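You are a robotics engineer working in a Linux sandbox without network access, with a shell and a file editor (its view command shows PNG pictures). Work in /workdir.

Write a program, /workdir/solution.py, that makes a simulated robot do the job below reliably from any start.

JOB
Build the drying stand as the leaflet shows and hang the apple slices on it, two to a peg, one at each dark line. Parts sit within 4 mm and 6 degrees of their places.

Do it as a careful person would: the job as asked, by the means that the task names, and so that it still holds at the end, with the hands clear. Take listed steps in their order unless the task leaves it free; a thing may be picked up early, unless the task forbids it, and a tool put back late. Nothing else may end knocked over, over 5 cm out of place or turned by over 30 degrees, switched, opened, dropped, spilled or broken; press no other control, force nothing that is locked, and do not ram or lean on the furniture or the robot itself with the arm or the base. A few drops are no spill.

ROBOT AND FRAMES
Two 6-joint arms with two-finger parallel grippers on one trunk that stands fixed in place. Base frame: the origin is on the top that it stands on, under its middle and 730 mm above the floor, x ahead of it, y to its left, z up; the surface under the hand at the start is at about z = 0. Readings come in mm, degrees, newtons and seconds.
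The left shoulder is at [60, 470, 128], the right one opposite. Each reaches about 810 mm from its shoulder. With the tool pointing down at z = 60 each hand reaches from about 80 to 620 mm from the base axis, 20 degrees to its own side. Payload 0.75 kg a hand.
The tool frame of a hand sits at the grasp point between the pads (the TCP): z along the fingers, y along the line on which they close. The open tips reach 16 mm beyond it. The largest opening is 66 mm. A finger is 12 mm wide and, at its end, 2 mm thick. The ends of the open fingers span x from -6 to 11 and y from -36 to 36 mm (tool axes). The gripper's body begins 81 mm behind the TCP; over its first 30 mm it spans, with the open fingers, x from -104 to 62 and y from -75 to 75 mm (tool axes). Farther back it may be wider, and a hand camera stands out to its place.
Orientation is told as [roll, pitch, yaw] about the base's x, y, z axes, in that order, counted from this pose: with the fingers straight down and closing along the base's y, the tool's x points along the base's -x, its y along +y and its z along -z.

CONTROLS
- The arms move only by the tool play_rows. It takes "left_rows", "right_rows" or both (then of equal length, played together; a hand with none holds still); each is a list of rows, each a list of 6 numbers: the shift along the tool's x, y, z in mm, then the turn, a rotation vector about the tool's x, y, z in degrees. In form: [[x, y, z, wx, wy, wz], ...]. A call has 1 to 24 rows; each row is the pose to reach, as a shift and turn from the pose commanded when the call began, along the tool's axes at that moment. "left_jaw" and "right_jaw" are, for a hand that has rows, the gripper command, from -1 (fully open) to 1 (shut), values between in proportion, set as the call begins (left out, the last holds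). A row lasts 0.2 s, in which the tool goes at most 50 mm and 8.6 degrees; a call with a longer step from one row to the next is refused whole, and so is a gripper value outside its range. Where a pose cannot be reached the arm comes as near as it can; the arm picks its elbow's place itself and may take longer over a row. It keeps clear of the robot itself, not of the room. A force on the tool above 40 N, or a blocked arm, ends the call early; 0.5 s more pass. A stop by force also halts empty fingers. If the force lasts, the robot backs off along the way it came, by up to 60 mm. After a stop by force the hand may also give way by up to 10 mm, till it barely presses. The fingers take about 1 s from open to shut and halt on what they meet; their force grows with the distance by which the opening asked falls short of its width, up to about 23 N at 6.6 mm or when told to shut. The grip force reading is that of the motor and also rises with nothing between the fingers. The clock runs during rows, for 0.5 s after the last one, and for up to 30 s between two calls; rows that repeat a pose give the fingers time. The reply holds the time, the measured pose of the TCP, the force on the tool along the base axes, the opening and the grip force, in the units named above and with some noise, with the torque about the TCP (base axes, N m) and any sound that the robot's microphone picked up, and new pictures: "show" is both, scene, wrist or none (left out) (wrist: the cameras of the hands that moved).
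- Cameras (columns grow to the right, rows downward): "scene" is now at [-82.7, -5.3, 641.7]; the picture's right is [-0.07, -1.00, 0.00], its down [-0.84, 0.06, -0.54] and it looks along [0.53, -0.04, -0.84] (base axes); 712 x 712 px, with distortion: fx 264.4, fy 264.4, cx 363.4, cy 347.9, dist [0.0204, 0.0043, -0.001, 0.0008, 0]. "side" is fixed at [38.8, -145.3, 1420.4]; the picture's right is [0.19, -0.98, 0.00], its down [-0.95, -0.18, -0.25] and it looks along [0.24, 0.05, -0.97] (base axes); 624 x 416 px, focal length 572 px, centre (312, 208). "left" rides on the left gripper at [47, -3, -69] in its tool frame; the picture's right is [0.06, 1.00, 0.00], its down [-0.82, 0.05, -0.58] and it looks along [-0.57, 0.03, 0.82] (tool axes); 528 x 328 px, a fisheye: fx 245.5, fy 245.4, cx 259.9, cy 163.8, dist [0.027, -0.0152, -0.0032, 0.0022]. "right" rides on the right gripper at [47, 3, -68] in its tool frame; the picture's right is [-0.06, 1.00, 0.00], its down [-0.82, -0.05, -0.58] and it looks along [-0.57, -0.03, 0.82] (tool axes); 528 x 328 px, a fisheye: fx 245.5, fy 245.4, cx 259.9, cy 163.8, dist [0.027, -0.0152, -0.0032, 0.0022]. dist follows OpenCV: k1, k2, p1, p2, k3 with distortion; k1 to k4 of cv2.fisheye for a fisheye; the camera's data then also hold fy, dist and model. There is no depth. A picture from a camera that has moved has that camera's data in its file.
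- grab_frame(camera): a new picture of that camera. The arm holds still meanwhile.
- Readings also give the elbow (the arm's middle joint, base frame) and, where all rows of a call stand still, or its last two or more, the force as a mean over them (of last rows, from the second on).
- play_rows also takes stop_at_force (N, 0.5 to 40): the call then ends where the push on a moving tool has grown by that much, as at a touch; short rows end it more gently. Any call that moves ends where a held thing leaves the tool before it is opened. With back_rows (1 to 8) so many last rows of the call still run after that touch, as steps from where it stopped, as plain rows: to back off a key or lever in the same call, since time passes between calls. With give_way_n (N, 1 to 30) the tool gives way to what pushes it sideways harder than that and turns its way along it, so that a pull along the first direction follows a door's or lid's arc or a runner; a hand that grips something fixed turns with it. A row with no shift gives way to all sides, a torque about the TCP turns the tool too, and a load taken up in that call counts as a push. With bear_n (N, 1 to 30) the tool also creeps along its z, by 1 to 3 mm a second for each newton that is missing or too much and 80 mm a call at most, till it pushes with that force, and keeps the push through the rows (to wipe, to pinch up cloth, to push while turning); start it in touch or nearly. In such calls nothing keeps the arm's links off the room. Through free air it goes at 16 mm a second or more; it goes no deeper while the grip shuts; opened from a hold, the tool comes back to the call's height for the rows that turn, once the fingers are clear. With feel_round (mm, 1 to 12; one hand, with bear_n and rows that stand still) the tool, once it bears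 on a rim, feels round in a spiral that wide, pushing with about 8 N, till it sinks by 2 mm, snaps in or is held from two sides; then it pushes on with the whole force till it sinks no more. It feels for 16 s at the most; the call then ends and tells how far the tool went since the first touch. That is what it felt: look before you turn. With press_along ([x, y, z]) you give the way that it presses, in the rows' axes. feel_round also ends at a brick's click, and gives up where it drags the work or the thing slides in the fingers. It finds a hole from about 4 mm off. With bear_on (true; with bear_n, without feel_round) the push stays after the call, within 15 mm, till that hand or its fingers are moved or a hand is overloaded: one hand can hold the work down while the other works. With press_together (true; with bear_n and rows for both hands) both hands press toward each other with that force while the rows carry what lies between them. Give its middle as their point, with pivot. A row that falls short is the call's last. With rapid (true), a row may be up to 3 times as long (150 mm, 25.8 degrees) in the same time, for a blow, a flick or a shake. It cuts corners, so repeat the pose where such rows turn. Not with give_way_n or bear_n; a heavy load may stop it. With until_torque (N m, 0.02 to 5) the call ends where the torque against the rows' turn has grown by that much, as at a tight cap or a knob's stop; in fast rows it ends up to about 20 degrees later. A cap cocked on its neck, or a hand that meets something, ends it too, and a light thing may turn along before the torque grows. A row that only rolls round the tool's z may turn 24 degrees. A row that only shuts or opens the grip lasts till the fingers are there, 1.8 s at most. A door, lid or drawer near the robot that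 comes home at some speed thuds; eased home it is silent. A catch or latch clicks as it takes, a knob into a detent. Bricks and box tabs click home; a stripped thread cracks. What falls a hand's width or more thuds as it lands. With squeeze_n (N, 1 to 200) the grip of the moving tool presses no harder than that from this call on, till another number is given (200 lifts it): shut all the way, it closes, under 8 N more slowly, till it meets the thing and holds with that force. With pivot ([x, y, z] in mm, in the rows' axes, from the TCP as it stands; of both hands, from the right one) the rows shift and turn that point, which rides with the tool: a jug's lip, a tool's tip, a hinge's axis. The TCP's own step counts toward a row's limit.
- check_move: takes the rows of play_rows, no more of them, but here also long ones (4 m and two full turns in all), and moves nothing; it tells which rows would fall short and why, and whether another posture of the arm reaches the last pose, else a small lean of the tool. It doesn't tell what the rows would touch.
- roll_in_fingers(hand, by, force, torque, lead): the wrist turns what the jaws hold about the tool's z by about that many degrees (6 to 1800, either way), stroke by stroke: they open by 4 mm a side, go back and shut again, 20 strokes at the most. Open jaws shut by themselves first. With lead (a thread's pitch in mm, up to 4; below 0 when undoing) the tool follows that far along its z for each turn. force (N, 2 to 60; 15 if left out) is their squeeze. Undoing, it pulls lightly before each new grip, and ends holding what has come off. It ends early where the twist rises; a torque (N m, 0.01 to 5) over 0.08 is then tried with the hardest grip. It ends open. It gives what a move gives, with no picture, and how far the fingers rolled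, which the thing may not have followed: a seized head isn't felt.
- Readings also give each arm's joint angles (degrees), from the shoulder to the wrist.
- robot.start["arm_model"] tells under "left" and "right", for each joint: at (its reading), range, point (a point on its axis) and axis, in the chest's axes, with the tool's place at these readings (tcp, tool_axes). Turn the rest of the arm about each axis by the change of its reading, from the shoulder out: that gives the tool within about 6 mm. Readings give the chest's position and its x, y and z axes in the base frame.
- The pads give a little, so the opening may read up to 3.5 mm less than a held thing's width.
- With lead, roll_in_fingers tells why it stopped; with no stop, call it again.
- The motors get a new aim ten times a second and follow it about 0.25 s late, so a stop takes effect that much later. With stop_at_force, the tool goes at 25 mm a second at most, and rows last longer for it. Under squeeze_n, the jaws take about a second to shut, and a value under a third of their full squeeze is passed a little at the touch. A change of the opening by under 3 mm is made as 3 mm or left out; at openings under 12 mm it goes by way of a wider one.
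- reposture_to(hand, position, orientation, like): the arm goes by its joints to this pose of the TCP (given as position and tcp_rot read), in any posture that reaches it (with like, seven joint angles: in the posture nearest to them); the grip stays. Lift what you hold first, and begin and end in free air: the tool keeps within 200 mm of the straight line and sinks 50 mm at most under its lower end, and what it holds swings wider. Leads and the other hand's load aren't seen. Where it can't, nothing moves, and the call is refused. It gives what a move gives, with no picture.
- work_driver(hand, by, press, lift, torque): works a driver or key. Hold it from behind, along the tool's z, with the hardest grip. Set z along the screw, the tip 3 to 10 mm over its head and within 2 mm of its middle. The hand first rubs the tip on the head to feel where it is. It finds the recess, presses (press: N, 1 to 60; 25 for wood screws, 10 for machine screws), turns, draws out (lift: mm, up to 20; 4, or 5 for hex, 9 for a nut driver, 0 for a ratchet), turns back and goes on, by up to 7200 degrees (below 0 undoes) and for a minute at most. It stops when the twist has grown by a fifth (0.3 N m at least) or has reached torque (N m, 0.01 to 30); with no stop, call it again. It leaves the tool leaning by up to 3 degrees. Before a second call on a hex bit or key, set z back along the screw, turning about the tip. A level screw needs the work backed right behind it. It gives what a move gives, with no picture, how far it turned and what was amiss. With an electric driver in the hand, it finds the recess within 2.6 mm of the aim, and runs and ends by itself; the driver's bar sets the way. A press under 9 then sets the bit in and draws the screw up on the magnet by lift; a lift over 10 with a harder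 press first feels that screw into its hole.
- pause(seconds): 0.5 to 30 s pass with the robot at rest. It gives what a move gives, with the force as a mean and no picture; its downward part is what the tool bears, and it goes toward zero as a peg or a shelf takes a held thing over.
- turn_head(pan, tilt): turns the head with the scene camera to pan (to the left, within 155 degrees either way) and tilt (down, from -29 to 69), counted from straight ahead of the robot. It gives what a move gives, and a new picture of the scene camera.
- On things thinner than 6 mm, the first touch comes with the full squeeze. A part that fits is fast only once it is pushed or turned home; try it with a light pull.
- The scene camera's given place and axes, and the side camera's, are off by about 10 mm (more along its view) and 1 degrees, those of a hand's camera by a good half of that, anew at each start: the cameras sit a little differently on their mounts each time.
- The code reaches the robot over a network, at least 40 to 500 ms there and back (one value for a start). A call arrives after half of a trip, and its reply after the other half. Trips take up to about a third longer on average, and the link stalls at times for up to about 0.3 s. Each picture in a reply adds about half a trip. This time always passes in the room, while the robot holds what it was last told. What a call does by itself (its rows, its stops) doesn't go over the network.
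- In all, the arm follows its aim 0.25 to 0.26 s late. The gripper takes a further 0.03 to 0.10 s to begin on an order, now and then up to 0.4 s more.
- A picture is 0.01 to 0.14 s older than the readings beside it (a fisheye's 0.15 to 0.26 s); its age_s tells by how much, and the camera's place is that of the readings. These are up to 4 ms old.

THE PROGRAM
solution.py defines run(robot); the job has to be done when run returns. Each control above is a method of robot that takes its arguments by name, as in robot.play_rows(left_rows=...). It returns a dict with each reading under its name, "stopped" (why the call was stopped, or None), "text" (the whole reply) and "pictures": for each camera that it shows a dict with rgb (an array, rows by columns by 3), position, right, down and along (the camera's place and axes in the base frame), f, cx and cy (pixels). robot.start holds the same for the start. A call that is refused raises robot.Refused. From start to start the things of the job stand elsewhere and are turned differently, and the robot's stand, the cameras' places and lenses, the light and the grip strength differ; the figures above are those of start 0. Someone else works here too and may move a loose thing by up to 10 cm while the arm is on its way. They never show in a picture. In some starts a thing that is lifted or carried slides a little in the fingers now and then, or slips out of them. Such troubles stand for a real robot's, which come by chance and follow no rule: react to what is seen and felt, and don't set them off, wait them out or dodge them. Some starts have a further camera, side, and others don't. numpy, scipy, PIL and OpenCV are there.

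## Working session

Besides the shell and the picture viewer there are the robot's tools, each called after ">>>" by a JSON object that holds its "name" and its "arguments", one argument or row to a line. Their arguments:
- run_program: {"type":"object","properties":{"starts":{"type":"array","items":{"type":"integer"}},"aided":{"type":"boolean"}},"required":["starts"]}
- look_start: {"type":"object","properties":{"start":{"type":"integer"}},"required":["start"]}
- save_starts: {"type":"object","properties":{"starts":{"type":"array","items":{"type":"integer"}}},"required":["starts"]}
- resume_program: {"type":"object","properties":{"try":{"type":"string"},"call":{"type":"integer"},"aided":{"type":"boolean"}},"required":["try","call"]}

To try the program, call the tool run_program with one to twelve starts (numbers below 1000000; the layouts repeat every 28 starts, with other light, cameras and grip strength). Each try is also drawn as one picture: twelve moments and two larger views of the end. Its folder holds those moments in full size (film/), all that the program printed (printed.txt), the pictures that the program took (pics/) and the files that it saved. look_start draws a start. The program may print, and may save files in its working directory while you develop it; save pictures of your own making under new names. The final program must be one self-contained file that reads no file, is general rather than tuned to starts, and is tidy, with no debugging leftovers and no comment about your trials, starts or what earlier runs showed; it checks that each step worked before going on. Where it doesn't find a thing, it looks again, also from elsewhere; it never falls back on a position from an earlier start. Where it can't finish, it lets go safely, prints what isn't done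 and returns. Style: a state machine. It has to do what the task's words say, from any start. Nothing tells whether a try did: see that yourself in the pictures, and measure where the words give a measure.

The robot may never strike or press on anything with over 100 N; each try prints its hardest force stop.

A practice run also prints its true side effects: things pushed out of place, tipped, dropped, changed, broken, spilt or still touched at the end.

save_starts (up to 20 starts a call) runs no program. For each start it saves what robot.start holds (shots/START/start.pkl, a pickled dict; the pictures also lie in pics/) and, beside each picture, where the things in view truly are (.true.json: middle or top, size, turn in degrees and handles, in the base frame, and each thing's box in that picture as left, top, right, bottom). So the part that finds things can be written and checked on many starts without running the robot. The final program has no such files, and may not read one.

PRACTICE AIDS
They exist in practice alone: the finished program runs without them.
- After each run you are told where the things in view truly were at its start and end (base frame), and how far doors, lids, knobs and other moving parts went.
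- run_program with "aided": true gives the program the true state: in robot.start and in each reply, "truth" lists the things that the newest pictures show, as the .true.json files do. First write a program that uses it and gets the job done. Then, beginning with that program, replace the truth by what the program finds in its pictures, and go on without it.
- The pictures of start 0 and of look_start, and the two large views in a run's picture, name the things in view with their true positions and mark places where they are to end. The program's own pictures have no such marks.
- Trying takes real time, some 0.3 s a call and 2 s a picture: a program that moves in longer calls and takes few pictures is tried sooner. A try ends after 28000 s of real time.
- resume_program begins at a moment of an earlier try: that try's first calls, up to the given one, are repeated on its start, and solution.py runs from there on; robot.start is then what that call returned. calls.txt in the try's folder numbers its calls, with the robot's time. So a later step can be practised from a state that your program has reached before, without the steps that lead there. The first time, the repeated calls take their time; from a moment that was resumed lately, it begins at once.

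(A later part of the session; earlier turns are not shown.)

```bash
cd /workdir; cat src/i_job.py
```

```text
from h_grips import *

# ---------------------------------------------------------------- the job

PARKED = {hand: shift(290, SHOULDER[hand][Y], 320) @ TOOL_DOWN for hand in HANDS}
SQUEEZE = {"mast": 200, "bar": 200, "peg": 200, "slice": 5}
FOUND_YAWS = {"foot": (0, 180), "rack": (0, 90), "rest": (0, 180), "bar": (0,), "mast": range(0, 180, 30)}
STORED = {"rest": {f"peg{i}": shift(x, 55.4, 27.4) for i, x in enumerate(REST_SLOTS)},
          "rack": {f"slice{i}": shift(x, y, 37.9) for i, (x, y) in enumerate(RACK_SLOTS)}}
STORED_PLAY = {"rest": spread((1.5, 3, 0.3), (0.2, 0.01, 1.2)), "rack": spread((1, 1, 0.3), (2, 0.01, 1))}
SEATED_PLAY = {"mast": spread((0.3, 0.3, 1), (0.7, 0.7, 0.8)), "bar": spread((0.4, 0.3, 0.5), (0.8, 1, 1)),
               "peg": spread((0.2, 1, 0.2), (1.3, 0.01, 1.3)), "slice": spread((0.7, 2, 0.4), (2, 0.01, 2))}
TIPS = {"mast": (0, 0, 0), "bar": (0, 0, -15), "peg": (0, TENON, 0), "slice": (0, 0, 0)}
GRIP_PLAY = spread((1.5, 0.4, 1.5), (1.5, 3, 1.5))
SURE, CERTAIN = 0.75, 0.85
HOME = 1.2
STROKES = {"mast": 13, "bar": 13, "peg": 8, "slice": 11}
# How far toward the hand's camera a part is aimed at each try, as that camera judges range least well.
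AIM_OFFSETS = (0.5, 1.6, -0.4, 2.8, -1.6, 0.8, 4, -2.8)
PLACED = (4, 6)
WELL_PLACED = collections.defaultdict(lambda: (3, 5), peg=(2.2, 5))

State = enum.Enum("State", "PREPARE SURVEY TOUR CHOOSE PICK DECIDE HAND_OVER BRING LINE_UP THREAD PUSH WITHDRAW "
                           "RELEASE CHECK ADJUST SEEK PUT_DOWN INSPECT RECOVER GIVE_UP FINISH DONE")
MOST_VISITS = collections.defaultdict(lambda: 60, {State.RECOVER: 10, State.WITHDRAW: 16, State.HAND_OVER: 8,
                                                   State.GIVE_UP: 3, State.FINISH: 2})
WAYS_OUT = {State.GIVE_UP: State.FINISH, State.FINISH: State.DONE}
MOST_ADJUSTMENTS = 3


def lying_doubt(seat, shifts, degrees):
    """The covariance, in its own frame, of a thing that lies flat and may be shifted and turned so much."""
    into = adjoint(frame(seat[:3, :3].T))
    return into @ spread((shifts, shifts, 0.1), (0.05, 0.05, degrees)) @ into.T


def around(point, doubt):
    """A covariance that is told about a thing's point, in the thing's own frame."""
    return adjoint(shift(*point)) @ doubt @ adjoint(shift(*point)).T


def remoteness(pose):
    return np.linalg.norm(pose[:3, 3] - SHOULDER["right"])


class Job:
    """The state machine; each state is the method of its name and returns the next state."""

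    def __init__(self, robot):
        self.world = World()
        self.body = Body(robot, self.world)
        self.state, self.failed, self.visits = State.PREPARE, None, collections.Counter()
        self.order, self.filled = list(PLACES), {"ground": "foot"}
        self.misses = collections.defaultdict(collections.Counter)
        self.unchecked, self.lost, self.inspected = [], [], False
        self.goal = self.part = self.origin = self.plan = self.picture = None
        self.hand, self.grip, self.engaged, self.offset, self.stalls = None, None, False, np.zeros(3), 0

    def step(self):
        """Runs the current state. Trouble leads to recovery, and too many tries at one place to giving up."""
        self.visits[self.goal, self.state] += 1
        if self.visits[self.goal, self.state] > MOST_VISITS[self.state]:
            self.state = WAYS_OUT.get(self.state, State.GIVE_UP)
            return
        try:
            self.state = getattr(self, self.state.name.lower())()
        except (Trouble, self.body.robot.Refused, np.linalg.LinAlgError) as trouble:
            print(f"Trouble in {self.state.name}: {trouble}")
            self.failed = self.state
            self.state = self.state if self.state in WAYS_OUT else State.RECOVER

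    def undone(self):
        return [goal for goal in self.order
                if goal not in self.filled or goal in self.unchecked or self.misplaced(goal, PLACED)]

    # ------------------------------------------------------------ seeing

    @property
    def place(self):
        return PLACES[self.goal]

    @property
    def base(self):
        return self.filled[self.place.on]

    def root(self, name):
        return name if self.world.parent[name] in (None, *HANDS) else self.root(self.world.parent[name])

    def unsettle(self, name, share=1):
        """Allows for a thing's having moved: within its play, or a little in the fingers or on the table."""
        world = self.world
        if world.parent[name] in HANDS:
            into = adjoint(inverse(world.seat[name]))
            doubt = into @ GRIP_PLAY @ into.T
        elif world.parent[name] is None:
            doubt = lying_doubt(world.seat[name], 2, 0.7 + 100 / SHAPES[kind_of(name)].size)
        else:
            doubt = SEATED_PLAY[kind_of(name)]
        world.loosen(name, doubt * share ** 2)

    def shake(self, name, share=1):
        for member in self.world.family(self.root(name)):
            self.unsettle(member, share)

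    def look(self, hand, *names):
        """Matches these things, each with all that is joined to it, in a new picture of the hand's camera."""
        world, camera = self.world, hand + " camera"
        self.picture, support = self.body.picture(camera), {}
        for name in names:
            edge_on = kind_of(name) == "slice" and world.parent[name] in HANDS
            if edge_on:
                slide = slice_slide(self.picture, inverse(world.pose(camera)) @ world.pose(name))
                world.seat[name] = world.seat[name] @ shift(*slide)
                self.unsettle(name, slide.any())
            start, best = world.state(), (-1, None, {})
            for share in (0, 1) if edge_on else (0, 1, 3):
                world.restore(start)
                self.shake(name, share)
                found = world.match(camera, self.picture, world.family(self.root(name)))
                best = max(best, (self.evidence(name, found, name != self.part) - 0.06 * share, world.state(), found), key=lambda entry: entry[0])
                if best[0] >= SURE:
                    break
            world.restore(best[1])
            support.update(best[2])
        return support

    def expect(self, hand, *names):
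        """Raises trouble unless each thing shows where it should; for one out of view, what it stands on must."""
        support = self.look(hand, *names)
        for name in names:
            if self.evidence(name, support, name != self.part) < IN_PLACE:
                raise Trouble(f"the {name} is not where it should be")

    def evidence(self, name, support, indirect=True):
        """The support for a thing; if it is out of view and that will do, for the nearest thing that bears it."""
        if name in support or not indirect:
            return support.get(name, 0)
        return self.evidence(self.world.parent[name], support) if self.world.parent[name] else SURE

    def find_socket(self, camera, picture):
        """Matches the bare foot, turned round if that fits clearly better: only its socket tells the two ways apart."""
        world = self.world
        support = world.match(camera, picture, ["foot"]).get("foot", 0)
        for _ in range(2):
            kept, needed = world.state(), max(support + 0.08, SURE)
            world.turn_round("foot")
            support = world.match(camera, picture, ["foot"]).get("foot", 0)
            if support < needed:
                world.restore(kept)
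                break

    def views(self, point, distance, sides):
        """Brings a free hand's camera to look at a point from each side in turn, and yields that hand."""
        for side in sides:
            for hand in sorted({*HANDS} - {self.hand}, key=lambda hand: np.linalg.norm(point - SHOULDER[hand])):
                if self.world.opening[hand] < OPEN - 6:
                    self.body.grip(hand, OPEN)
                tool = plan_view(self.world, hand, point, distance, side)
                if tool is not None:
                    self.park(OTHER[hand])
                    self.body.travel(hand, tool)
                    yield hand
                    break

    def misplaced(self, goal, limits=None):
        limits = limits or WELL_PLACED[PLACES[goal].kind]
        distance, angle = gap(PLACES[goal].seat, self.world.seat[self.filled[goal]])
        return distance > limits[0] or angle > limits[1]

    def locate(self, hand):
        """The support for the part on its base: at its seat or, if that fits clearly better, along the way in."""
        world, place = self.world, self.place
        support = self.look(hand, self.part).get(self.part, 0)
        if support < CERTAIN and not world.children(self.part):
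            start = world.state()
            outs = (4, 8, 12, 17) if place.kind != "slice" else (-8, -4, 4, 8) if support >= IN_PLACE else range(-34, 35, 5)
            seats = [shift(*place.out * out) @ place.seat for out in outs]
            other = world.choose(hand + " camera", self.picture, self.part, self.base, seats, SEATED_PLAY[place.kind])
            if other.get(self.part, 0) > min(CERTAIN, max(support + 0.25, IN_PLACE)) and other[self.part] > support + 0.1:
                return other[self.part]
            world.restore(start)
        return support

    def lose(self, name):
        """Notes that a part, and all that it bore, has to be sought."""
        world = self.world
        for member in world.family(name):
            if world.parent[member] not in STORED:
                world.put(member, None, world.pose(member), spread(1, 1))
            self.filled = {goal: part for goal, part in self.filled.items() if part != member}
            self.lost += [member] * (member not in self.lost)
        self.unchecked = [goal for goal in self.unchecked if goal in self.filled]

    # ------------------------------------------------------------ moving

    def park(self, hand):
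        if gap(self.world.pose(hand), PARKED[hand])[0] > 40:
            self.body.travel(hand, PARKED[hand])

    def take(self):
        """Comes up to the part as planned, looking on the way, and shuts the fingers on it. Tells what it sat on, and how."""
        world, body, name, hand, grip = self.world, self.body, self.part, self.plan.hand, self.plan.grip
        hold = self.plan.copy @ grip.pose
        body.grip(hand, grip.opening)
        body.travel(hand, world.pose(name) @ hold @ shift(z=-60))
        self.expect(hand, name)
        body.slide(hand, world.pose(name) @ hold @ shift(z=-25))
        self.expect(hand, name)
        body.slide(hand, world.pose(name) @ hold @ shift(z=-8))
        body.settle(hand, world.pose(name) @ hold, within=(1.5, 1, 1.5))
        body.relax(hand)
        if not self.holds(hand, grip):
            raise Trouble(f"the fingers missed the {name}")
        self.shake(name, 0.5)
        origin = world.parent[name], world.seat[name]
        world.put(name, hand, inverse(grip.pose), np.zeros((6, 6)))
        self.unsettle(name)
        self.hand, self.grip, self.offset, self.inspected = hand, grip, np.zeros(3), False
        return origin

    def holds(self, hand, grip):
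        """Shuts the fingers and tells whether they stop at the part's width."""
        for _ in range(2):
            self.body.grip(hand, 0, SQUEEZE[kind_of(self.part)])
        return -4 < self.world.opening[hand] - grip.width < 3

    def let_go(self, parent, seat, doubt):
        """Opens the fingers, takes it that the part now sits so, and backs off."""
        hand = self.hand
        self.body.relax(hand)
        self.body.grip(hand, self.grip.opening)
        self.world.put(self.part, parent, seat, doubt)
        self.hand, self.engaged = None, False
        self.body.slide(hand, self.world.pose(hand) @ shift(z=-60))

    def way_on(self):
        """The best plan for the held part, as it now sits in the fingers."""
        world = self.world
        self.grip = self.grip._replace(pose=inverse(world.seat[self.part]))
        return plan_putting(world, self.hand, self.part, self.grip, self.place, world.pose(self.base), self.misses[self.goal])

    def aim(self, out):
        """The tool pose that holds the part so far out from its seat."""
        return (self.world.pose(self.base) @ shift(*self.offset) @ way_in(self.place, self.plan.copy, self.plan.slant, out)
                @ inverse(self.world.seat[self.part]))

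    def from_seat(self, name):
        """Where something is from the place's seat: how far out along the way in, and its offset across that."""
        offset = (inverse(self.world.pose(self.base)) @ self.world.pose(name) - self.place.seat)[:3, 3]
        return offset @ self.place.out, offset - self.place.out * (offset @ self.place.out)

    def tip(self):
        """The end of the held part that meets the place first, in the tool's frame and with the place's axes."""
        return self.world.seat[self.part] @ inverse(self.plan.copy) @ shift(*TIPS[self.place.kind])

    def creep(self, out):
        """Brings the part on to so far out, and tells by how much its tip is then off the way in."""
        along, tool, tip = abs(self.place.out), self.aim(out), self.tip()
        self.body.creep(self.hand, tool, tip, np.r_[0.15 + 0.85 * along, (0.7 + along) * DEG])
        return np.linalg.norm((inverse(tool @ tip) @ self.world.pose(self.hand) @ tip)[:3, 3] * (1 - along))

    def gauge(self):
        """Looks how far out the part still is after it has touched its place; once in, it keeps to the line it found."""
        self.shake(self.base)
        self.unsettle(self.part, 0.3)
        self.expect(self.hand, self.base, self.part)
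        out, across = self.from_seat(self.part)
        if self.place.kind == "peg" and out < self.place.depth - 4:
            self.offset = np.clip(across, -2.5, 2.5)
        return out

    def wiggle(self, tool):
        """Circles the pushed part about the way in, and twists a peg as far as the arm may, to free it from the rim."""
        world, seat = self.world, self.world.seat[self.part] @ inverse(self.plan.copy)
        across, postures = np.cross(self.place.out, (1, 0, 0)), []
        for phase in np.linspace(0, 4 * np.pi, 25):
            size = min(phase, 4 * np.pi - phase, 2) / 2
            sway = shift(*1.5 * size * (np.cos(phase) * across + (np.sin(phase), 0, 0)))
            for degrees in (10, 6, 3, 0) if self.place.kind == "peg" else (0,):
                joints = world.joints_for(self.hand, tool @ seat @ sway @ turn(Y, degrees * DEG * np.sin(phase / 2))
                                          @ inverse(seat))
                if leeway(joints) > 3:
                    break
            postures.append(joints)
        self.body.follow(self.hand, postures, 12 if self.place.kind == "peg" else 2, False)

    # ------------------------------------------------------------ states: getting to know the table

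    def prepare(self):
        """Learns where each hand's camera sits from the fingers in its picture, and clears the head's view."""
        world, body, start = self.world, self.body, self.body.robot.start
< truncated lines 292-374 >
...n map(kind_of, self.filled.values())
                return State.INSPECT if first_slice and not self.inspected else State.PICK
        return State.FINISH if self.inspected else State.INSPECT

    def pick(self):
        """Lifts the nearest spare part that can be brought to the place; strays go first."""
        world = self.world
        spare = [name for name in world.things() if kind_of(name) == self.place.kind and name not in self.filled.values()]
        for name in sorted(spare, key=lambda name: (world.parent[name] in STORED, remoteness(world.pose(name)))):
            self.part, self.plan = name, plan_picking(world, name, self.place, world.pose(self.base), self.misses[self.goal])
            if np.isfinite(self.plan.cost):
                break
        else:
            raise Trouble(f"no hand can bring a {self.place.kind} to the {self.goal}")
        self.park(OTHER[self.plan.hand])
        self.origin = self.take()
        self.body.slide(self.hand, shift(z=LIFT) @ world.pose(self.hand))
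        self.expect(self.hand, self.part)
        return State.DECIDE

    def decide(self):
        self.plan = self.way_on()
        if np.isinf(self.plan.cost):
            return State.PUT_DOWN
        return State.BRING if self.plan.hand == self.hand else State.HAND_OVER

    def hand_over(self):
        world, body, giver, held = self.world, self.body, self.hand, self.grip
        meeting = plan_meeting(world, giver, self.part, held, self.plan.grip)
        if meeting is None:
            return State.PUT_DOWN
        body.travel(giver, meeting[0])
        body.relax(giver)
        self.unsettle(self.part, 0.5)
        self.expect(giver, self.part)
        self.plan = self.plan._replace(copy=meeting[1])
        self.take()
        body.grip(giver, held.opening)
        body.slide(giver, world.pose(giver) @ shift(z=-60))
        self.park(giver)
        self.expect(self.hand, self.part)
        return State.DECIDE

    def bring(self):
        self.body.travel(self.hand, self.aim(self.place.depth + STAND_OFF))
        self.unsettle(self.part, 0.5 if self.place.kind == "slice" else 1)
        self.expect(self.hand, self.base, self.part)
        return State.LINE_UP

    def line_up(self):
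        """Comes up to the place from straight ahead, so that no joint has to turn back at the last."""
        body, hand, depth = self.body, self.hand, self.place.depth
        toward_camera = unit(self.from_seat(hand + " camera")[1])
        self.offset = toward_camera * AIM_OFFSETS[self.misses[self.goal][hand] % len(AIM_OFFSETS)]
        body.slide(hand, self.aim(depth + 14))
        self.unsettle(self.part, 0.2)
        self.expect(hand, self.base, self.part)
        body.slide(hand, self.aim(depth + 7), free=False)
        self.creep(depth + 5)
        self.unsettle(self.part, 0.2)
        self.expect(hand, self.base, self.part)
        for out in (3, 2, 1):
            if self.creep(depth + out) < (1.5 if self.place.kind == "slice" else 0.7):
                break
        self.engaged, self.stalls = True, 0
        return State.THREAD if self.place.kind == "slice" else State.PUSH

    def thread(self):
        """Leads a slice just over the end of its peg and, once it is seen to be on, along to its line."""
        self.offset, just_on = np.zeros(3), self.place.depth - STROKES["slice"]
        if self.from_seat(self.part)[0] > just_on:
            self.body.slide(self.hand, self.aim(just_on), 5)
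            if self.gauge() > just_on + 5.5:
                return State.WITHDRAW
        self.body.slide(self.hand, self.aim(6), 8)
        self.gauge()
        self.body.settle(self.hand, self.aim(0), self.tip(), 1.3 + abs(self.place.out))
        return State.RELEASE

    def push(self):
        """Makes one stroke, short enough not to tip the stand, and looks how far the part got."""
        place, (before, _) = self.place, self.from_seat(self.part)
        target = max(min(before, place.depth + 1) - STROKES[place.kind], -3)
        tool = self.aim(target)
        if before > place.depth - 1 and not self.stalls:
            self.creep(target)
        else:
            self.body.slide(self.hand, tool, 3, False)
        after, stalled = self.gauge(), max(target + 4.5, 3)
        if stalled < after < place.depth + (0.3 if place.kind == "peg" else 4):
            self.wiggle(tool)
            after = self.gauge()
        self.stalls = self.stalls + 1 if after > min(stalled, before - 1) else 0
        if after < (3 if self.stalls else HOME):
            return State.RELEASE
        if self.stalls < 2 and after < place.depth - 0.3:
            return State.PUSH
        return State.RELEASE if after < 9 else State.WITHDRAW

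    def withdraw(self):
        """Draws the part straight back for a new try, but lets go of one that is well in and will stay or sink home."""
        body, hand, place, (out, _) = self.body, self.hand, self.place, self.from_seat(self.part)
        if out < place.depth - 13 and (place.out[Z] or self.failed is State.WITHDRAW):
            self.failed = None
            return State.RELEASE
        self.engaged = out < place.depth - 13
        way = self.world.pose(self.base)[:3, :3] @ place.out * max(place.depth + 20 - out, 14)
        body.relax(hand)
        body.slide(hand, shift(*way) @ self.world.pose(hand), 5, False)
        self.engaged = False
        self.misses[self.goal][hand] += 1
        self.gauge()
        return State.LINE_UP if self.way_on().hand == hand else State.DECIDE

    def release(self):
        hand, place, (out, _) = self.hand, self.place, self.from_seat(self.part)
        if place.kind == "slice" and self.failed is not State.RELEASE:
            self.body.slide(hand, shift(z=-HANG) @ self.world.true_tool(hand, self.body.drives[hand].aim), 4)
        self.filled[self.goal], self.failed = self.part, None
        self.unchecked.append(self.goal)
        self.shake(self.base)
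        self.let_go(self.base, shift(*place.out * out * (place.out[Z] == 0)) @ place.seat,
                    SEATED_PLAY[place.kind] + spread(out * place.out[Z] * UP, 0))
        if self.locate(hand) >= IN_PLACE and not self.misplaced(self.goal):
            self.unchecked.pop()
        return State.CHOOSE

    def check(self):
        """Looks from other sides at a part that did not show at its place."""
        world, self.goal = self.world, self.unchecked[0]
        self.part, pose = self.filled[self.goal], world.pose(self.base) @ self.place.seat
        middle, sightings = carry(pose, [SHAPES[self.place.kind].middle])[0], []
        sides = [pose[:3, :3] @ side for side in ((0.8, -0.5, 1), (-0.8, -0.5, 1), (0, -0.2, 1))]
        for hand in self.views(middle, 190, sides):
            world.put(self.part, self.base, self.place.seat, SEATED_PLAY[self.place.kind] * 2)
            support = self.locate(hand)
            if support >= IN_PLACE:
                sightings.append((support, self.misplaced(self.goal), world.seat[self.part]))
                if support >= CERTAIN and not sightings[-1][1]:
                    break
        self.unchecked.pop(0)
        if not sightings:
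            self.lose(self.part)
            return State.CHOOSE
        _, misplaced, seat = max(sightings, key=lambda sighting: sighting[0] - 0.08 * sighting[1])
        world.put(self.part, self.base, seat, SEATED_PLAY[self.place.kind])
        mendable = not world.children(self.part) and self.visits[self.goal, State.ADJUST] < MOST_ADJUSTMENTS
        return State.ADJUST if misplaced and mendable else State.CHOOSE

    def adjust(self):
        """Takes a part again where it sits, to bring it right home."""
        self.plan = plan_retaking(self.world, self.part, self.place, self.world.pose(self.base))
        if np.isinf(self.plan.cost):
            return State.CHOOSE
        self.unchecked.append(self.goal)
        self.park(OTHER[self.plan.hand])
        self.take()
        del self.filled[self.unchecked.pop()]
        self.engaged, self.stalls = True, 0
        self.gauge()
        return State.THREAD if self.place.kind == "slice" else State.PUSH

    def inspect(self):
        """Looks the whole stand over; parts that don't show at their places get a closer check."""
        pose, seen = self.world.pose("bar"), set()
        for hand in self.views(carry(pose, [(0, -60, 0)])[0], 280, [pose[:3, :3] @ (x, -0.5, 1) for x in (-0.5, 0.5)]):
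            self.shake("bar", 0.5)
            seen |= {name for name, share in self.look(hand, "bar").items()
                     if share >= (IN_PLACE if self.world.children(name) else SURE)}
        self.unchecked = [goal for goal in self.order
                          if goal in self.filled and (self.filled[goal] not in seen or self.misplaced(goal))]
        self.inspected = True
        return State.CHOOSE

    # ------------------------------------------------------------ states: when something has gone wrong

    def recover(self):
        """Finds out what the fingers still hold, and gets both hands clear."""
        world, body = self.world, self.body
        for hand in HANDS:
            body.relax(hand)
        if self.hand and not self.holds(self.hand, self.grip):
            pose = world.pose(self.part)
            height = (world.pose(self.origin[0]) @ self.origin[1])[Z, 3]
            world.put(self.part, None, shift(z=height - pose[Z, 3]) @ pose, spread(1, 1))
            self.hand, self.engaged = None, False
        if self.engaged:
            return State.RELEASE if self.failed is State.RELEASE else State.WITHDRAW
        self.misses[self.goal][self.hand] += self.failed in (State.BRING, State.LINE_UP)
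        if not self.hand and self.part and self.part not in self.filled.values():
            self.lose(self.part)
        for hand in sorted(HANDS, key=lambda hand: hand == self.hand):
            if hand != self.hand:
                body.grip(hand, min(max(world.opening[hand], 16) + 8, OPEN))
                if Space(world, hand, world.opening[hand]).clearance(solve(hand, world.pose(hand))) < TRAVEL_MARGIN:
                    body.slide(hand, world.pose(hand) @ shift(z=-50))
            self.park(hand)
        if self.hand:
            self.unsettle(self.part, 2)
            if self.look(self.hand, self.part).get(self.part, 0) < IN_PLACE:
                return State.PUT_DOWN
            if self.visits[self.goal, State.RECOVER] % 3 == 0:
                self.unchecked += [self.place.on] * (self.place.on in PLACES)
                return State.PUT_DOWN
        return State.SURVEY

    def seek(self):
        """Looks from three sides for a lost part: where it was last, then wherever the head sees its like."""
        world, name = self.world, self.lost[0]
        kind, known = kind_of(name), [other for other in world.things() if other not in self.lost]
        for hand in HANDS:
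            self.park(hand)
        overview = Search(self.body.picture("scene"), world.pose("scene"))
        overview.blank_for(kind, world, known)
        for guess in [world.pose(name)] + find([overview], kind, resting(kind), 2)[:4]:
            spot, searches = carry(guess, [SHAPES[kind].middle])[0] * (1, 1, 0) + 30 * UP, []
            sides = (turn(Z, RANDOM.uniform(0, 2) + np.array([0, 2.1, 4.2])) @ (0.6, 0, 1, 0))[:, :3]
            for hand in self.views(spot, 190 + 1.3 * SHAPES[kind].size, sides):
                if self.look(hand, *STORED, "foot").get(name, 0) >= SURE:
                    self.lost.remove(name)
                    return State.CHOOSE
                searches.append(Search(self.picture, world.pose(hand + " camera")))
                searches[-1].blank_for(kind, world, known)
            if len(searches) > 1 and self.identify(name, searches, spot):
                self.lost.remove(name)
                return State.CHOOSE
        raise Trouble(f"the {name} is nowhere to be seen")

    def identify(self, name, searches, near):
        """Fits a part at each likely pose, and keeps the best if two of the pictures bear it out."""
        world, kind = self.world, kind_of(name)
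        shape, known = SHAPES[kind], [other for other in world.things() if other not in self.lost]
        start, best = world.state(), (IN_PLACE + 0.05, None)

        def likely(pose):
            return world.has_room(kind, pose, known) and sum(search.has_colour(shape, pose) for search in searches) > 1

        for loose in (0, 1):
            poses = [*filter(likely, find(searches, kind, resting(kind), 8, loose, near))]
            for pose, flip in itertools.product(poses[:6], FLIPS[kind]):
                world.restore(start)
                doubt = spread(3, 4) if loose else lying_doubt(pose @ flip, 2, 3)
                world.put(name, None, pose @ flip, around(shape.middle, doubt + spread(0.04 * np.ptp(shape.bounds, axis=0), 0.3)))
                supports = [self.recall(name, search) for search in searches * 2][len(searches):]
                if likely(world.seat[name]):
                    best = max(best, (np.mean(sorted(supports)[-2:]), world.seat[name]), key=lambda entry: entry[0])
        world.restore(start)
        if best[1] is not None:
            world.put(name, None, best[1], around(shape.middle, spread(2, 2)))
        return best[1] is not None

    def recall(self, name, search):
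        """The support for a part in an earlier picture."""
        self.world.put("memory", None, search.eye, spread(1, 0.2))
        return self.world.match("memory", search.picture, [name], 0.4).get(name, 0)

    def put_down(self):
        """Sets the held part down, where it came from or on a free spot, to be taken anew."""
        world, body, hand, (parent, seat) = self.world, self.body, self.hand, self.origin
        home = world.pose(parent) @ seat
        pose = plan_laying(world, hand, self.part, self.grip, home)
        if pose is None:
            raise Trouble(f"there is no place to put the {self.part} down")
        parent = parent if parent in STORED and gap(pose, home)[0] < 1 else None
        seat = inverse(world.pose(parent)) @ pose

        def tool(height):
            return shift(z=height) @ world.pose(parent) @ seat @ inverse(world.seat[self.part])

        body.travel(hand, tool(LIFT))
        if parent:
            self.expect(hand, parent)
        body.settle(hand, tool(24))
        body.slide(hand, tool(0), 4)
        self.let_go(parent, seat, STORED_PLAY.get(parent, spread(1, 1)))
        self.lose(self.part)
        return State.CHOOSE

    def give_up(self):
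        if self.engaged and self.withdraw() is State.RELEASE:
            self.release()
        if self.hand:
            self.put_down()
        return State.FINISH

    def finish(self):
        for hand in {*HANDS} - {self.hand}:
            self.park(hand)
        return State.DONE


def run(robot):
    job = Job(robot)
    while job.state is not State.DONE:
        job.step()
    print("Not done: " + ", ".join(job.undone()) if job.undone() else "The stand is built and all slices hang at their lines.")
```

```bash
cd /workdir; sed -n 288,378p src/i_job.py
```

```text
    def prepare(self):
        """Learns where each hand's camera sits from the fingers in its picture, and clears the head's view."""
        world, body, start = self.world, self.body, self.body.robot.start
        world.put("scene", "head", np.eye(4), HEAD_MOUNT)
        for hand in HANDS:
            picture = Picture(start["pictures"][hand])
            world.put(hand + " camera", hand, inverse(read_tool(start, hand)) @ picture.pose, CAMERA_MOUNT)
            world.match(hand + " camera", picture, [hand])
        for hand in HANDS:
            body.anchor(hand, solve(hand, shift(*world.pose(hand)[:2, 3], PARKED[hand][Z, 3]) @ TOOL_DOWN))
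            body.slide(hand, PARKED[hand], 40)
        body.robot.turn_head(pan=0, tilt=63)
        return State.SURVEY

    def survey(self):
        """Finds, from the head, all that is not known yet or has been moved."""
        world, picture = self.world, self.body.picture("scene")
        astray = [name for name in FOUND_YAWS if name not in world.seat or world.parent[name] is None
                  and world.match("scene", picture, world.family(name)).get(name, 1) < IN_PLACE]
        for name in {"mast", "bar"} & {*astray} & {*world.seat}:
            astray.remove(name)
            self.lose(name)
        search = Search(picture, world.pose("scene"))
        outline = search.table_outline()
        search.keep_to(outline)
        if "leaflet" not in world.seat:
            world.lay_table(outline)
            world.put("leaflet", None, search.leaflet(), spread(1, 1))
        search.blank(world, [name for name in world.things() if self.root(name) not in astray + self.lost])
        for name in astray:
            old = world.seat.get(name)
            found = find([search], name, LYING[name][:1])
            if not found:
                raise Trouble(f"the {name} is nowhere to be seen")
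            seats = [found[0] @ turn(Z, yaw * DEG) for yaw in FOUND_YAWS[name]]
            if old is not None:
                seats = [min(seats + [seat @ HALF_TURNS[1] for seat in seats], key=lambda seat: gap(old, seat)[1])]
            for child, seat in STORED.get(name, {}).items() if old is None else ():
                world.put(child, name, seat, STORED_PLAY[name])
            world.choose("scene", picture, name, None, seats, lying_doubt(found[0], 20, 12 if name == "mast" else 3))
            search.eye = world.pose("scene")
            search.blank(world, world.family(name))
        if not world.children("foot"):
            self.find_socket("scene", picture)
        return State.CHOOSE if self.goal else State.TOUR

    def tour(self):
        """Looks at the things from close by, which also teaches the arms' errors."""
        world, body = self.world, self.body
        for hand, sights in (("left", ("rest", "foot", "rest")), ("right", ("rack", "foot", "bar", "foot"))):
            for number, name in enumerate(sights):
                point = world.pose(name)[:3, 3] + 20 * UP
                side = unit(SHOULDER[hand] - point) * (0.6, 0.6, 0) + UP + turn(Z, 2.0 * number)[:3, 0] * 0.5
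                tool = plan_view(world, hand, point, 230 if number else 320, side)
                if tool is None:
                    continue
                body.travel(hand, tool)
                camera, seat = hand + " camera", world.seat[name]
                picture = body.picture(camera)
                if name == "foot":
                    self.find_socket(camera, picture)
                elif number:
                    world.match(camera, picture, world.family(name))
                else:
                    seats = [seat @ turn(Z, yaw * DEG) for yaw in FOUND_YAWS[name]]
                    world.choose(camera, picture, name, None, seats, lying_doubt(seat, 8, 2))
                for other in FOUND_YAWS:
                    if other != name:
                        world.match(camera, picture, world.family(other))
                picture.hidden[:] = 0
                world.match(camera, picture, [hand])
            self.park(hand)
        self.order = working_order(world.pose("foot"))
        return State.CHOOSE

    # ------------------------------------------------------------ states: one part after the other

    def choose(self):
        world = self.world
        if self.hand:
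            return State.DECIDE
        if self.unchecked or self.lost:
            return State.CHECK if self.unchecked else State.SEEK
        for self.goal in self.order:
            if self.goal not in self.filled:
                first_slice = self.place.kind == "slice" and "slice" not in map(kind_of, self.filled.values())
                return State.INSPECT if first_slice and not self.inspected else State.PICK
        return State.FINISH if self.inspected else State.INSPECT

    def pick(self):
```

```bash
cd /workdir; cat src/c_vision.py src/d_world.py
```

```text
from b_shapes import *

# ---------------------------------------------------------------- pictures and edges

def tint(rgb):
    logs = np.log(rgb + 5)
    return np.stack([logs[..., 0] - logs[..., 1], logs[..., 2] - logs[..., 1],
                     0.4 * np.log((rgb.mean(-1) + 5) / 88)], -1)


def sample(image, pixels):
    """The image's values at these pixels, interpolated."""
    flat = pixels.astype(np.float32).reshape(len(pixels), -1, 2)
    values = cv2.remap(image, flat, None, cv2.INTER_LINEAR, borderMode=cv2.BORDER_REPLICATE)
    return values.reshape(pixels.shape[:-1] + image.shape[2:])


class Picture:
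    """A picture with its lens, and a mask of what the robot hides in it."""

    def __init__(self, data):
        self.rgb = np.asarray(data["rgb"], np.float32)
        self.focal = np.array([data["f"], data.get("fy", data["f"])])
        self.centre = np.array([data["cx"], data["cy"]])
        self.lens = np.array(data.get("dist", np.zeros(5)), float)
        self.fisheye = data.get("model") == "fisheye"
        left, _, right = np.linalg.svd(np.c_[data["right"], data["down"], data["along"]])
        self.pose = frame(left @ right, data["position"])
        self.hidden = np.zeros(self.rgb.shape[:2], np.uint8)
        self.blurred = {}

    def tints(self, blur):
        if blur not in self.blurred:
            self.blurred[blur] = tint(cv2.GaussianBlur(self.rgb, (0, 0), blur)).astype(np.float32)
        return self.blurred[blur]

    def pixels(self, points):
        """Where points of the camera's frame show."""
        k = self.lens
        if self.fisheye:
            radius = np.linalg.norm(points[..., :2], axis=-1, keepdims=True) + 1e-9
            angle = np.arctan2(radius, points[..., 2:])
            flat = points[..., :2] / radius * angle * np.polyval([*k[3::-1], 1], np.minimum(angle, 1.3) ** 2)
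        else:
            flat = points[..., :2] / np.maximum(points[..., 2:], 1e-3)
            square = np.minimum((flat ** 2).sum(-1, keepdims=True), 5)
            flat = (flat * (np.polyval([k[4], k[1], k[0], 1], square) + 2 * (flat @ k[[3, 2]])[..., None])
                    + square * k[[3, 2]])
        return flat * self.focal + self.centre

    def rays(self, pixels):
        flat = (pixels - self.centre) / self.focal
        for _ in range(5):
            size = np.linalg.norm(flat, axis=-1, keepdims=True) + 1e-9
            rays = np.concatenate([flat, size / np.tan(size) if self.fisheye else np.ones_like(size)], -1)
            flat = flat + (pixels - self.pixels(rays)) / self.focal
        return unit(rays)

    def shows(self, points):
        """Which points of the camera's frame lie in the picture, clear of the mask."""
        pixels = self.pixels(points)
        clipped = np.clip(pixels, 4, np.array(self.hidden.shape[::-1]) - 5)
        inside = (points[..., Z] > 8) & (clipped == pixels).all(-1)
        if self.fisheye:
            inside &= np.linalg.norm(pixels - self.centre, axis=-1) < self.hidden.shape[1] / 2 - 12
        return inside & (self.hidden[clipped[..., 1].astype(int), clipped[..., 0].astype(int)] == 0)

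    def hide_fingers(self, view, opening):
        mask = np.zeros_like(self.hidden)
        height, width = mask.shape
        for side, corners in itertools.product((-1, 1), FINGER_HIDES):
            corners = on_finger(corners, side, opening)
            rim = np.concatenate([np.linspace(a, b, 8) for a, b in zip(corners[:-1], corners[1:])])
            rim = self.pixels(carry(view, rim))
            rim = np.r_[rim, [(width / 2 + side * width, 2 * height), (rim[0, 0], 2 * height)]]
            cv2.fillPoly(mask, [rim.astype(np.int32)], 1)
        self.hidden |= cv2.dilate(mask, np.ones((7, 7), np.uint8))


def slice_slide(picture, view):
    """How far a slice that is seen edge on has slid in its plane, as told by the two ends of its peel."""
    eye = inverse(view)[:3, 3]
    if abs(eye[Y]) > 15:
        return np.zeros(3)
    eye, beyond = eye * (1, 0, 1), np.arange(-80, 81) * 0.1 * DEG
    ahead, half = np.arctan2(-eye[X], -eye[Z]), np.arcsin(min(SLICE_RADIUS / np.linalg.norm(eye), 0.9))
    rim = eye + SLICE_RADIUS / np.tan(half) * turn(Y, ahead + np.outer((-1, 1), half + beyond))[..., None, :3, Z]
    profile = sample(picture.rgb, picture.pixels(carry(view, rim + np.linspace((0, -1.5, 0), (0, 1.5, 0), 7)))).mean(2)
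    red, beyond = tint(profile)[..., 0], beyond[6:-6]
    like_peel = np.clip((red[:, :-12] - red[:, 12:]) / 0.1, 0, 1) * np.clip(red[:, :-12] / 0.2 - 1, 0.3, 1)
    score = np.linalg.norm(profile[:, 9:-3] - profile[:, 3:-9], axis=2) * like_peel * np.exp(-(beyond / (5 * DEG)) ** 2)
    first, second = beyond[score.argmax(1)]
    if min(first, second) > -1.05 * DEG or score.max(1).min() < 15:
        return np.zeros(3)
    return eye + SLICE_RADIUS / np.sin(half + (first + second) / 2) * turn(Y, ahead + (second - first) / 2)[:3, Z]


def cast(bodies, rays, shrink=0):
    """For rays of the camera: the depth and the number of the first body met (-1 for none)."""
    depth, first = np.full(len(rays), np.inf), np.full(len(rays), -1)
    for number, (shape, view) in enumerate(bodies):
        middle = carry(view, [shape.middle])[0]
        near = np.nonzero(middle @ middle - np.maximum(rays @ middle, 0) ** 2 < shape.size ** 2)[0]
        if len(near):
            reach = shape.cast(inverse(view)[:3, 3], rays[near] @ view[:3, :3], shrink)
            closer = reach < depth[near]
            depth[near[closer]], first[near[closer]] = reach[closer], number
    return depth, first


class Edges:
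    """The edge points that a picture should show of the first bodies of a list.

    Each has a normal that points out of its colour, the step in tint expected across it,
    its motion in the picture for a twist of its body, and how much it tells if it doesn't show.
    """

    def __init__(self, picture, bodies, count):
        self.picture = picture
        parts = [self.project(number, *bodies[number]) for number in range(count)]
        self.body, self.piece, colour, points, self.pixels, self.normal, marked, depth, self.motion = [
            np.concatenate(column) for column in zip(*parts)]
        self.range = np.linalg.norm(points, axis=1)
        edge_on = marked & (depth * self.range < 0.2 * picture.focal[0])
        clear = cast(bodies, unit(points), 0.25)[0] > self.range - 0.3
        inner, outer = [cast(bodies, picture.rays(self.pixels + side * self.normal))[1] for side in (-1.5, 1.5)]
        flip = ~marked & (inner != self.body)
        self.normal[flip] *= -1
        clear &= ~flip | (outer == self.body)
        beyond = np.where(marked, self.body, np.where(flip, inner, outer))
        self.step = TINTS[colour] - TINTS[np.array([shape.colour for shape, _ in bodies] + [WHITE])[beyond]]
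        self.telling = np.select([edge_on, beyond < 0], [0.1, 0.3], 1)
        for name in ("body", "piece", "pixels", "normal", "motion", "range", "step", "telling"):
            setattr(self, name, getattr(self, name)[clear])
        self.contrast = np.linalg.norm(self.step, axis=1)
        self.across = np.einsum("ni,nij->nj", self.normal, self.motion)

    def project(self, number, shape, view):
        points, along, valid = shape.outline(inverse(view)[:3, 3])
        seen, rotation = carry(view, points), view[:3, :3]
        pixels = self.picture.pixels(seen)
        tangent = self.picture.pixels(seen + along @ rotation.T * 0.1) - pixels
        stride = np.maximum(1, np.round(0.25 / (np.linalg.norm(tangent, axis=1) + 1e-6))).astype(int)
        keep = valid & self.picture.shows(seen) & (np.arange(len(points)) % stride == 0)
        points, seen, pixels, inward = points[keep], seen[keep], pixels[keep], shape.inward[keep]
        slide = np.stack([self.picture.pixels(seen + 0.01 * axis) - pixels for axis in rotation.T], 2) / 0.01
        normal = unit(tangent[keep]) @ np.array([[0, 1.0], [-1, 0]])
        depth = np.einsum("ni,nij,nj->n", normal, slide, inward)
        normal[depth > 0] *= -1
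        return (np.full(len(points), number), shape.piece[keep] + 1000 * number, shape.colours[keep], seen, pixels,
                normal, inward.any(1), abs(depth), np.concatenate([slide, np.cross(points[:, None], slide)], 2))

    def agreement(self, step):
        """From 0 to 1: how well steps in tint (points, tries, 3) fit the expected ones."""
        signed = np.einsum("nmc,nc->nm", step, self.step) / (0.45 * self.contrast ** 2 + 1e-6)[:, None]
        plain = np.exp(-(step[..., :2] ** 2).sum(-1) / 0.09)
        return np.where(self.contrast[:, None] > 0.1, np.clip(signed, 0, 1), plain)

    def measure(self, reach):
        """The offset along each normal to the best edge within reach, and that edge's strength."""
        steps = np.arange(-reach - 2.5, reach + 2.6, 0.5)
        tangent = self.normal @ np.array([[0, -1.0], [1, 0]])
        grid = (self.pixels[:, None, None] + steps[:, None, None] * self.normal[:, None, None]
                + np.array([-1.5, -0.5, 0.5, 1.5])[:, None] * tangent[:, None, None])
        profile = sample(self.picture.rgb, grid).mean(2)
        slope = np.linalg.norm(profile[:, 6:-2] - profile[:, 2:-6], axis=2)
        tints = tint(profile)
        strength = (slope * self.agreement(tints[:, :-8] - tints[:, 8:]))[:, 1:-1]
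        before, at, after, steps = slope[:, :-2], slope[:, 1:-1], slope[:, 2:], steps[5:-5]
        strength = strength * ((at >= before) & (at > after))
        best = (np.sqrt(strength) * np.exp(-(steps / reach) ** 2)).argmax(1)
        before, at, after, strength = [a[np.arange(len(best)), best] for a in (before, at, after, strength)]
        return steps[best] + np.clip((before - after) / np.minimum(before + after - 2 * at, -1e-6) / 4, -0.3, 0.3), strength

    def crowded(self):
        """Which points have a parallel edge close by that could be taken for them."""
        a, b = cKDTree(self.pixels).query_pairs(5.5, output_type="ndarray").T
        facing = (self.normal[a] * self.normal[b]).sum(1)
        apart = abs(((self.pixels[a] - self.pixels[b]) * self.normal[a]).sum(1))
        close = (abs(facing) > 0.9) & (apart > 0.8) & (apart < 3.5)
        crowded = np.zeros(len(self.pixels), bool)
        for one, other in ((a, b), (b, a)):
            alike = (self.step[one] * self.step[other]).sum(1) * facing > 0.3 * self.contrast[one] ** 2
            crowded[one[close & (alike | (self.contrast[one] < 0.1))]] = True
        return crowded

    def search(self, root):
        """Random search, from coarse to fine, for the bodies' twists; root @ root.T is their covariance."""
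        pick = np.nonzero(self.contrast > 0.1)[0]
        pick = pick[::max(1, len(pick) // 200)]
        if len(pick) < 8:
            return np.zeros(len(root))
        motion = self.motion[pick] @ root.reshape(-1, 6, len(root))[self.body[pick]]
        sizes, ways = np.linalg.eigh(np.einsum("nia,nib->ab", motion, motion) / len(pick))
        sizes, ways = np.sqrt(np.maximum(sizes[-7:], 1e-9)), ways[:, -7:]
        motion, normal = motion @ ways, self.normal[pick, None]
        expected = self.step[pick] / (0.6 * self.contrast[pick, None] ** 2)
        tries = np.r_[[0 * sizes], RANDOM.normal(0, 1.2, (1500, len(sizes)))]
        for scale in (8, 4, 4, 2, 2, 1, 1):
            if scale > sizes[-1]:
                continue
            tints = self.picture.tints(0.4 + 0.5 * scale)
            pixels = self.pixels[pick, None] + np.swapaxes(motion @ tries.T, 1, 2)
            step = sample(tints, pixels - (scale + 0.5) * normal) - sample(tints, pixels + (scale + 0.5) * normal)
            score = np.clip(np.einsum("nmc,nc->nm", step, expected), -0.3, 1).mean(0) - 0.004 * (tries ** 2).sum(1)
            best = tries[np.argsort(-score)[:20]]
            jitter = RANDOM.normal(size=(500, len(sizes))) * np.minimum(0.5, 0.45 * scale / sizes)
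            tries = np.r_[best, np.repeat(best, 25, 0) + jitter]
        return root @ ways @ tries[0]

    def information(self, offset, weight, count):
        """The normal equations for the bodies' twists. Each model edge may be off as a whole by a little."""
        rows = np.zeros((len(offset), count, 6))
        rows[np.arange(len(offset)), self.body] = self.across
        rows = np.c_[rows.reshape(len(offset), -1), offset]
        member = np.unique(self.piece)[:, None] == self.piece
        bias = 0.2 ** 2 + (0.12 * self.picture.focal[0] * member.sum(1) / (member @ self.range)) ** 2
        sums = member @ (rows * weight[:, None])
        normal = rows.T * weight @ rows - sums.T / (1 / bias + member @ weight) @ sums
        return normal[:-1, :-1], normal[:-1, -1]
from c_vision import *

# ---------------------------------------------------------------- what is known of the room

STRAY = spread(0.6, 0.15)
ARM_ERROR = np.r_[np.array([1, 1, 1, 1.3, 1.6, 2]) * DEG, np.full(12, 0.4 * DEG), np.full(6, 0.3),
                  1, 1, 1, np.full(3, 0.3 * DEG), np.sqrt(np.diag(STRAY))]
MODEL_ERROR = spread(0.08, 0.06)
IN_PLACE = 0.55


class World:
    """A Kalman filter over the arms' errors and the poses of cameras and things, each on its parent."""

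    def __init__(self):
        self.cov, self.slot = np.zeros((0, 0)), {}
        self.parent, self.seat = {}, {}
        self.head, self.joints, self.opening = np.eye(4), {}, {}
        self.lay_table(2000.0 * np.array([(-1, -1), (-1, 1), (1, 1), (1, -1)]))
        self.error = {hand: np.zeros(len(ARM_ERROR)) for hand in HANDS}
        for hand in HANDS:
            self.reset(hand, np.diag(ARM_ERROR ** 2))

    def lay_table(self, outline):
        """Takes these for the corners of the table top."""
        self.outline = outline
        self.table = block_shape((*np.sort(outline, 0).reshape(2, 2, 2).mean(1).T, (-40, -10)), colour=TABLE)

    def reset(self, name, cov):
        if name not in self.slot:
            self.slot[name] = slice(len(self.cov), len(self.cov) + len(cov))
            self.cov = np.pad(self.cov, (0, len(cov)))
        slot = self.slot[name]
        self.cov[slot] = self.cov[:, slot] = 0
        self.cov[slot, slot] = cov

    def put(self, name, parent, seat, cov):
        """Takes it that a thing sits so on its parent (None for the table)."""
        self.parent[name], self.seat[name] = parent, seat
        self.reset(name, cov)

    def loosen(self, name, cov):
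        end = self.slot[name].stop
        self.cov[end - 6:end, end - 6:end] += cov

    def turn_round(self, name):
        """Turns a thing half round about its z, with all that is known of its place."""
        half, slot = turn(Z, np.pi), self.slot[name]
        self.seat[name] = self.seat[name] @ half
        self.cov[slot] = adjoint(half) @ self.cov[slot]
        self.cov[:, slot] = self.cov[:, slot] @ adjoint(half).T

    def children(self, name):
        return [child for child in self.things() if self.parent[child] == name]

    def family(self, name):
        return [name] + [member for child in self.children(name) for member in self.family(child)]

    def things(self):
        return [name for name in self.seat if kind_of(name) in SHAPES]

    def read_joints(self, hand, joints):
        """The arm's unmodelled error fades, and a new one grows, as it moves on."""
        if hand in self.joints:
            distance, angle = gap(forward(hand, self.joints[hand]), forward(hand, joints))
            kept, end = np.exp(-(distance + 3.5 * angle) / 150), self.slot[hand].stop
            self.error[hand] = np.r_[self.error[hand][:-6], kept * self.error[hand][-6:]]
            self.cov[end - 6:end] *= kept
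            self.cov[:, end - 6:end] *= kept
            self.loosen(hand, (1 - kept ** 2) * STRAY)
        self.joints[hand] = joints

    @staticmethod
    def error_terms(hand, joints):
        return np.hstack([np.diag(term) for term in (np.ones(6), np.sin(joints), np.cos(joints), sag(hand, joints))])

    def true_tool(self, hand, joints):
        """Where the tool truly is when the joints read so."""
        error, stand = self.error[hand], shift(*SHOULDER[hand])
        tool = forward(hand, joints + self.error_terms(hand, joints) @ error[:-12])
        return stand @ twist(error[-12:-6]) @ inverse(stand) @ tool @ twist(error[-6:])

    def joints_for(self, hand, tool):
        """What the joints must read for the tool to be truly there."""
        joints = solve(hand, tool)
        for _ in range(4):
            step = np.linalg.solve(jacobian(hand, joints) + 1e-9 * np.eye(6),
                                   untwist(inverse(self.true_tool(hand, joints)) @ tool))
            joints = joints + np.clip(step, -0.3, 0.3)
        return joints

    def pose(self, name):
        if name in HANDS:
            return self.true_tool(name, self.joints[name])
        if name in (None, "head"):
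            return self.head if name else np.eye(4)
        return self.pose(self.parent[name]) @ self.seat[name]

    def poses(self, names):
        known = {}

        def pose(name):
            if name not in known:
                known[name] = pose(self.parent[name]) @ self.seat[name] if name in self.seat else self.pose(name)
            return known[name]

        return [pose(name) for name in names]

    def sensitivity(self, name):
        """The twist of a pose, in its own frame, for each error of the filter."""
        if name in self.seat:
            matrix = adjoint(inverse(self.seat[name])) @ self.sensitivity(self.parent[name])
            matrix[:, self.slot[name]] = np.eye(6)
            return matrix
        matrix = np.zeros((6, len(self.cov)))
        if name in HANDS:
            joints = self.joints[name]
            stand = inverse(forward(name, joints)) @ shift(*SHOULDER[name])
            matrix[:, self.slot[name]] = np.c_[jacobian(name, joints) @ self.error_terms(name, joints),
                                               adjoint(stand), np.eye(6)]
        return matrix

    def relative_sensitivity(self, names, base):
        own, (base_pose, *poses) = self.sensitivity(base), self.poses([base] + names)
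        return np.concatenate([self.sensitivity(name) - adjoint(inverse(pose) @ base_pose) @ own
                               for name, pose in zip(names, poses)])

    def doubt(self, name, base, point=(0, 0, 0)):
        """Standard deviations of a thing's point and of its turn (degrees) in its own axes, as seen from base."""
        matrix = adjoint(shift(*np.negative(point))) @ self.relative_sensitivity([name], base)
        return np.sqrt(np.diag(matrix @ self.cov @ matrix.T)) / np.repeat([1, DEG], 3)

    def state(self):
        return dict(self.parent), dict(self.seat), dict(self.error), dict(self.slot), self.cov.copy()

    def restore(self, state):
        *tables, cov = state
        self.parent, self.seat, self.error, self.slot = map(dict, tables)
        self.cov = cov.copy()

    def correct(self, state, change):
        _, seats, errors, _, _ = state
        self.seat = {name: seat @ twist(change[self.slot[name]]) for name, seat in seats.items()}
        self.error = {hand: error + change[self.slot[hand]] for hand, error in errors.items()}

    def has_room(self, kind, pose, others):
        """Whether a thing could be there without lying within these others or within the table."""
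        points = carry(pose, SHAPES[kind].filling(150))
        depths = [SHAPES[kind_of(name)].distance(carry(inverse(at), points)) for name, at in zip(others, self.poses(others))]
        return (np.min([points[:, Z], *depths], 0) < -1.5).mean() < 0.04

    def arm_bodies(self, hand):
        tool = self.pose(hand)
        frames = links(hand, solve(hand, tool))
        return [(gripper_shape(round(self.opening[hand])), tool), (UPPER_ARM_SHAPE, frames[1]), (FOREARM_SHAPE, frames[2])]

    def bodies(self, camera, names):
        """Shapes and poses in the camera's frame: first those named, then all that may lie before or behind them."""
        names = names + [name for name in self.things() if name not in names]
        eye, *poses = self.poses([camera] + names)
        bodies = [(open_fingers_shape(self.opening[name]) if name in HANDS else SHAPES[kind_of(name)], pose)
                  for name, pose in zip(names, poses)]
        bodies += [body for hand in self.joints if hand != self.parent[camera] for body in self.arm_bodies(hand)]
        return [(shape, inverse(eye) @ pose) for shape, pose in bodies + [(self.table, np.eye(4))]]

    def match(self, camera, picture, names, least=IN_PLACE):
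        """Fits the things to the picture and learns from those that show where they should.

        Returns, for each thing with enough of its edges in view, the share of them that was found.
        """
        start, count = self.state(), len(names)
        matrix = self.relative_sensitivity(names, camera)
        prior = matrix @ self.cov @ matrix.T + np.kron(np.eye(count), MODEL_ERROR)
        edges = Edges(picture, self.bodies(camera, names), count)
        if len(edges.body) < 8:
            return {}
        firmness = np.linalg.inv(prior)
        gain = self.cov @ matrix.T @ firmness
        change, support, trusted = gain @ edges.search(np.linalg.cholesky(prior)), {}, np.ones(count)
        for reach in (5, 3, 2, 2):
            self.correct(start, change)
            edges = Edges(picture, self.bodies(camera, names), count)
            if len(edges.body) < 8:
                self.restore(start)
                return {}
            offset, strength = edges.measure(reach)
            worth = np.minimum(strength / 25, 1) ** 2 * np.where(edges.crowded(), 0.1, 1) / 0.5 ** 2
            so_far, residual = matrix @ change, offset
            for _ in range(4):
                weight = worth * trusted[edges.body] / (1 + (residual / (0.3 * reach)) ** 2) ** 1.5
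                normal, right = edges.information(offset, weight, count)
                twists = np.linalg.solve(normal + firmness, right + normal @ so_far)
                residual = offset - (edges.across * (twists - so_far).reshape(count, 6)[edges.body]).sum(1)
            change = gain @ twists
            if reach == 2:
                found = (abs(residual) < np.maximum(1.2, 0.55 * picture.focal[0] / edges.range)) & (strength > 10)
                counts = np.clip(edges.contrast / 0.35, 0.1, 1) * np.where(found, 1, edges.telling)
                due = np.bincount(edges.body, counts, count)
                share = np.bincount(edges.body, counts * found, count) / np.maximum(due, 1e-6)
                trusted = (share >= least) * trusted
                support = {name: share[i] for i, name in enumerate(names) if due[i] >= 6}
        self.correct(start, change)
        self.cov = self.cov - gain @ (prior - np.linalg.inv(normal + firmness)) @ gain.T
        self.cov = (self.cov + self.cov.T) / 2
        return support

    def choose(self, camera, picture, name, parent, seats, cov):
        """Tries a thing, with all that it bears, on each of these seats and keeps the best fit."""
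        start, best = self.state(), (-1, None, {})
        for seat in seats:
            self.restore(start)
            self.put(name, parent, seat, cov)
            support = self.match(camera, picture, self.family(name), 0.3)
            best = max(best, (sum(support.values()), self.state(), support), key=lambda entry: entry[0])
        self.restore(best[1])
        return best[2]
```

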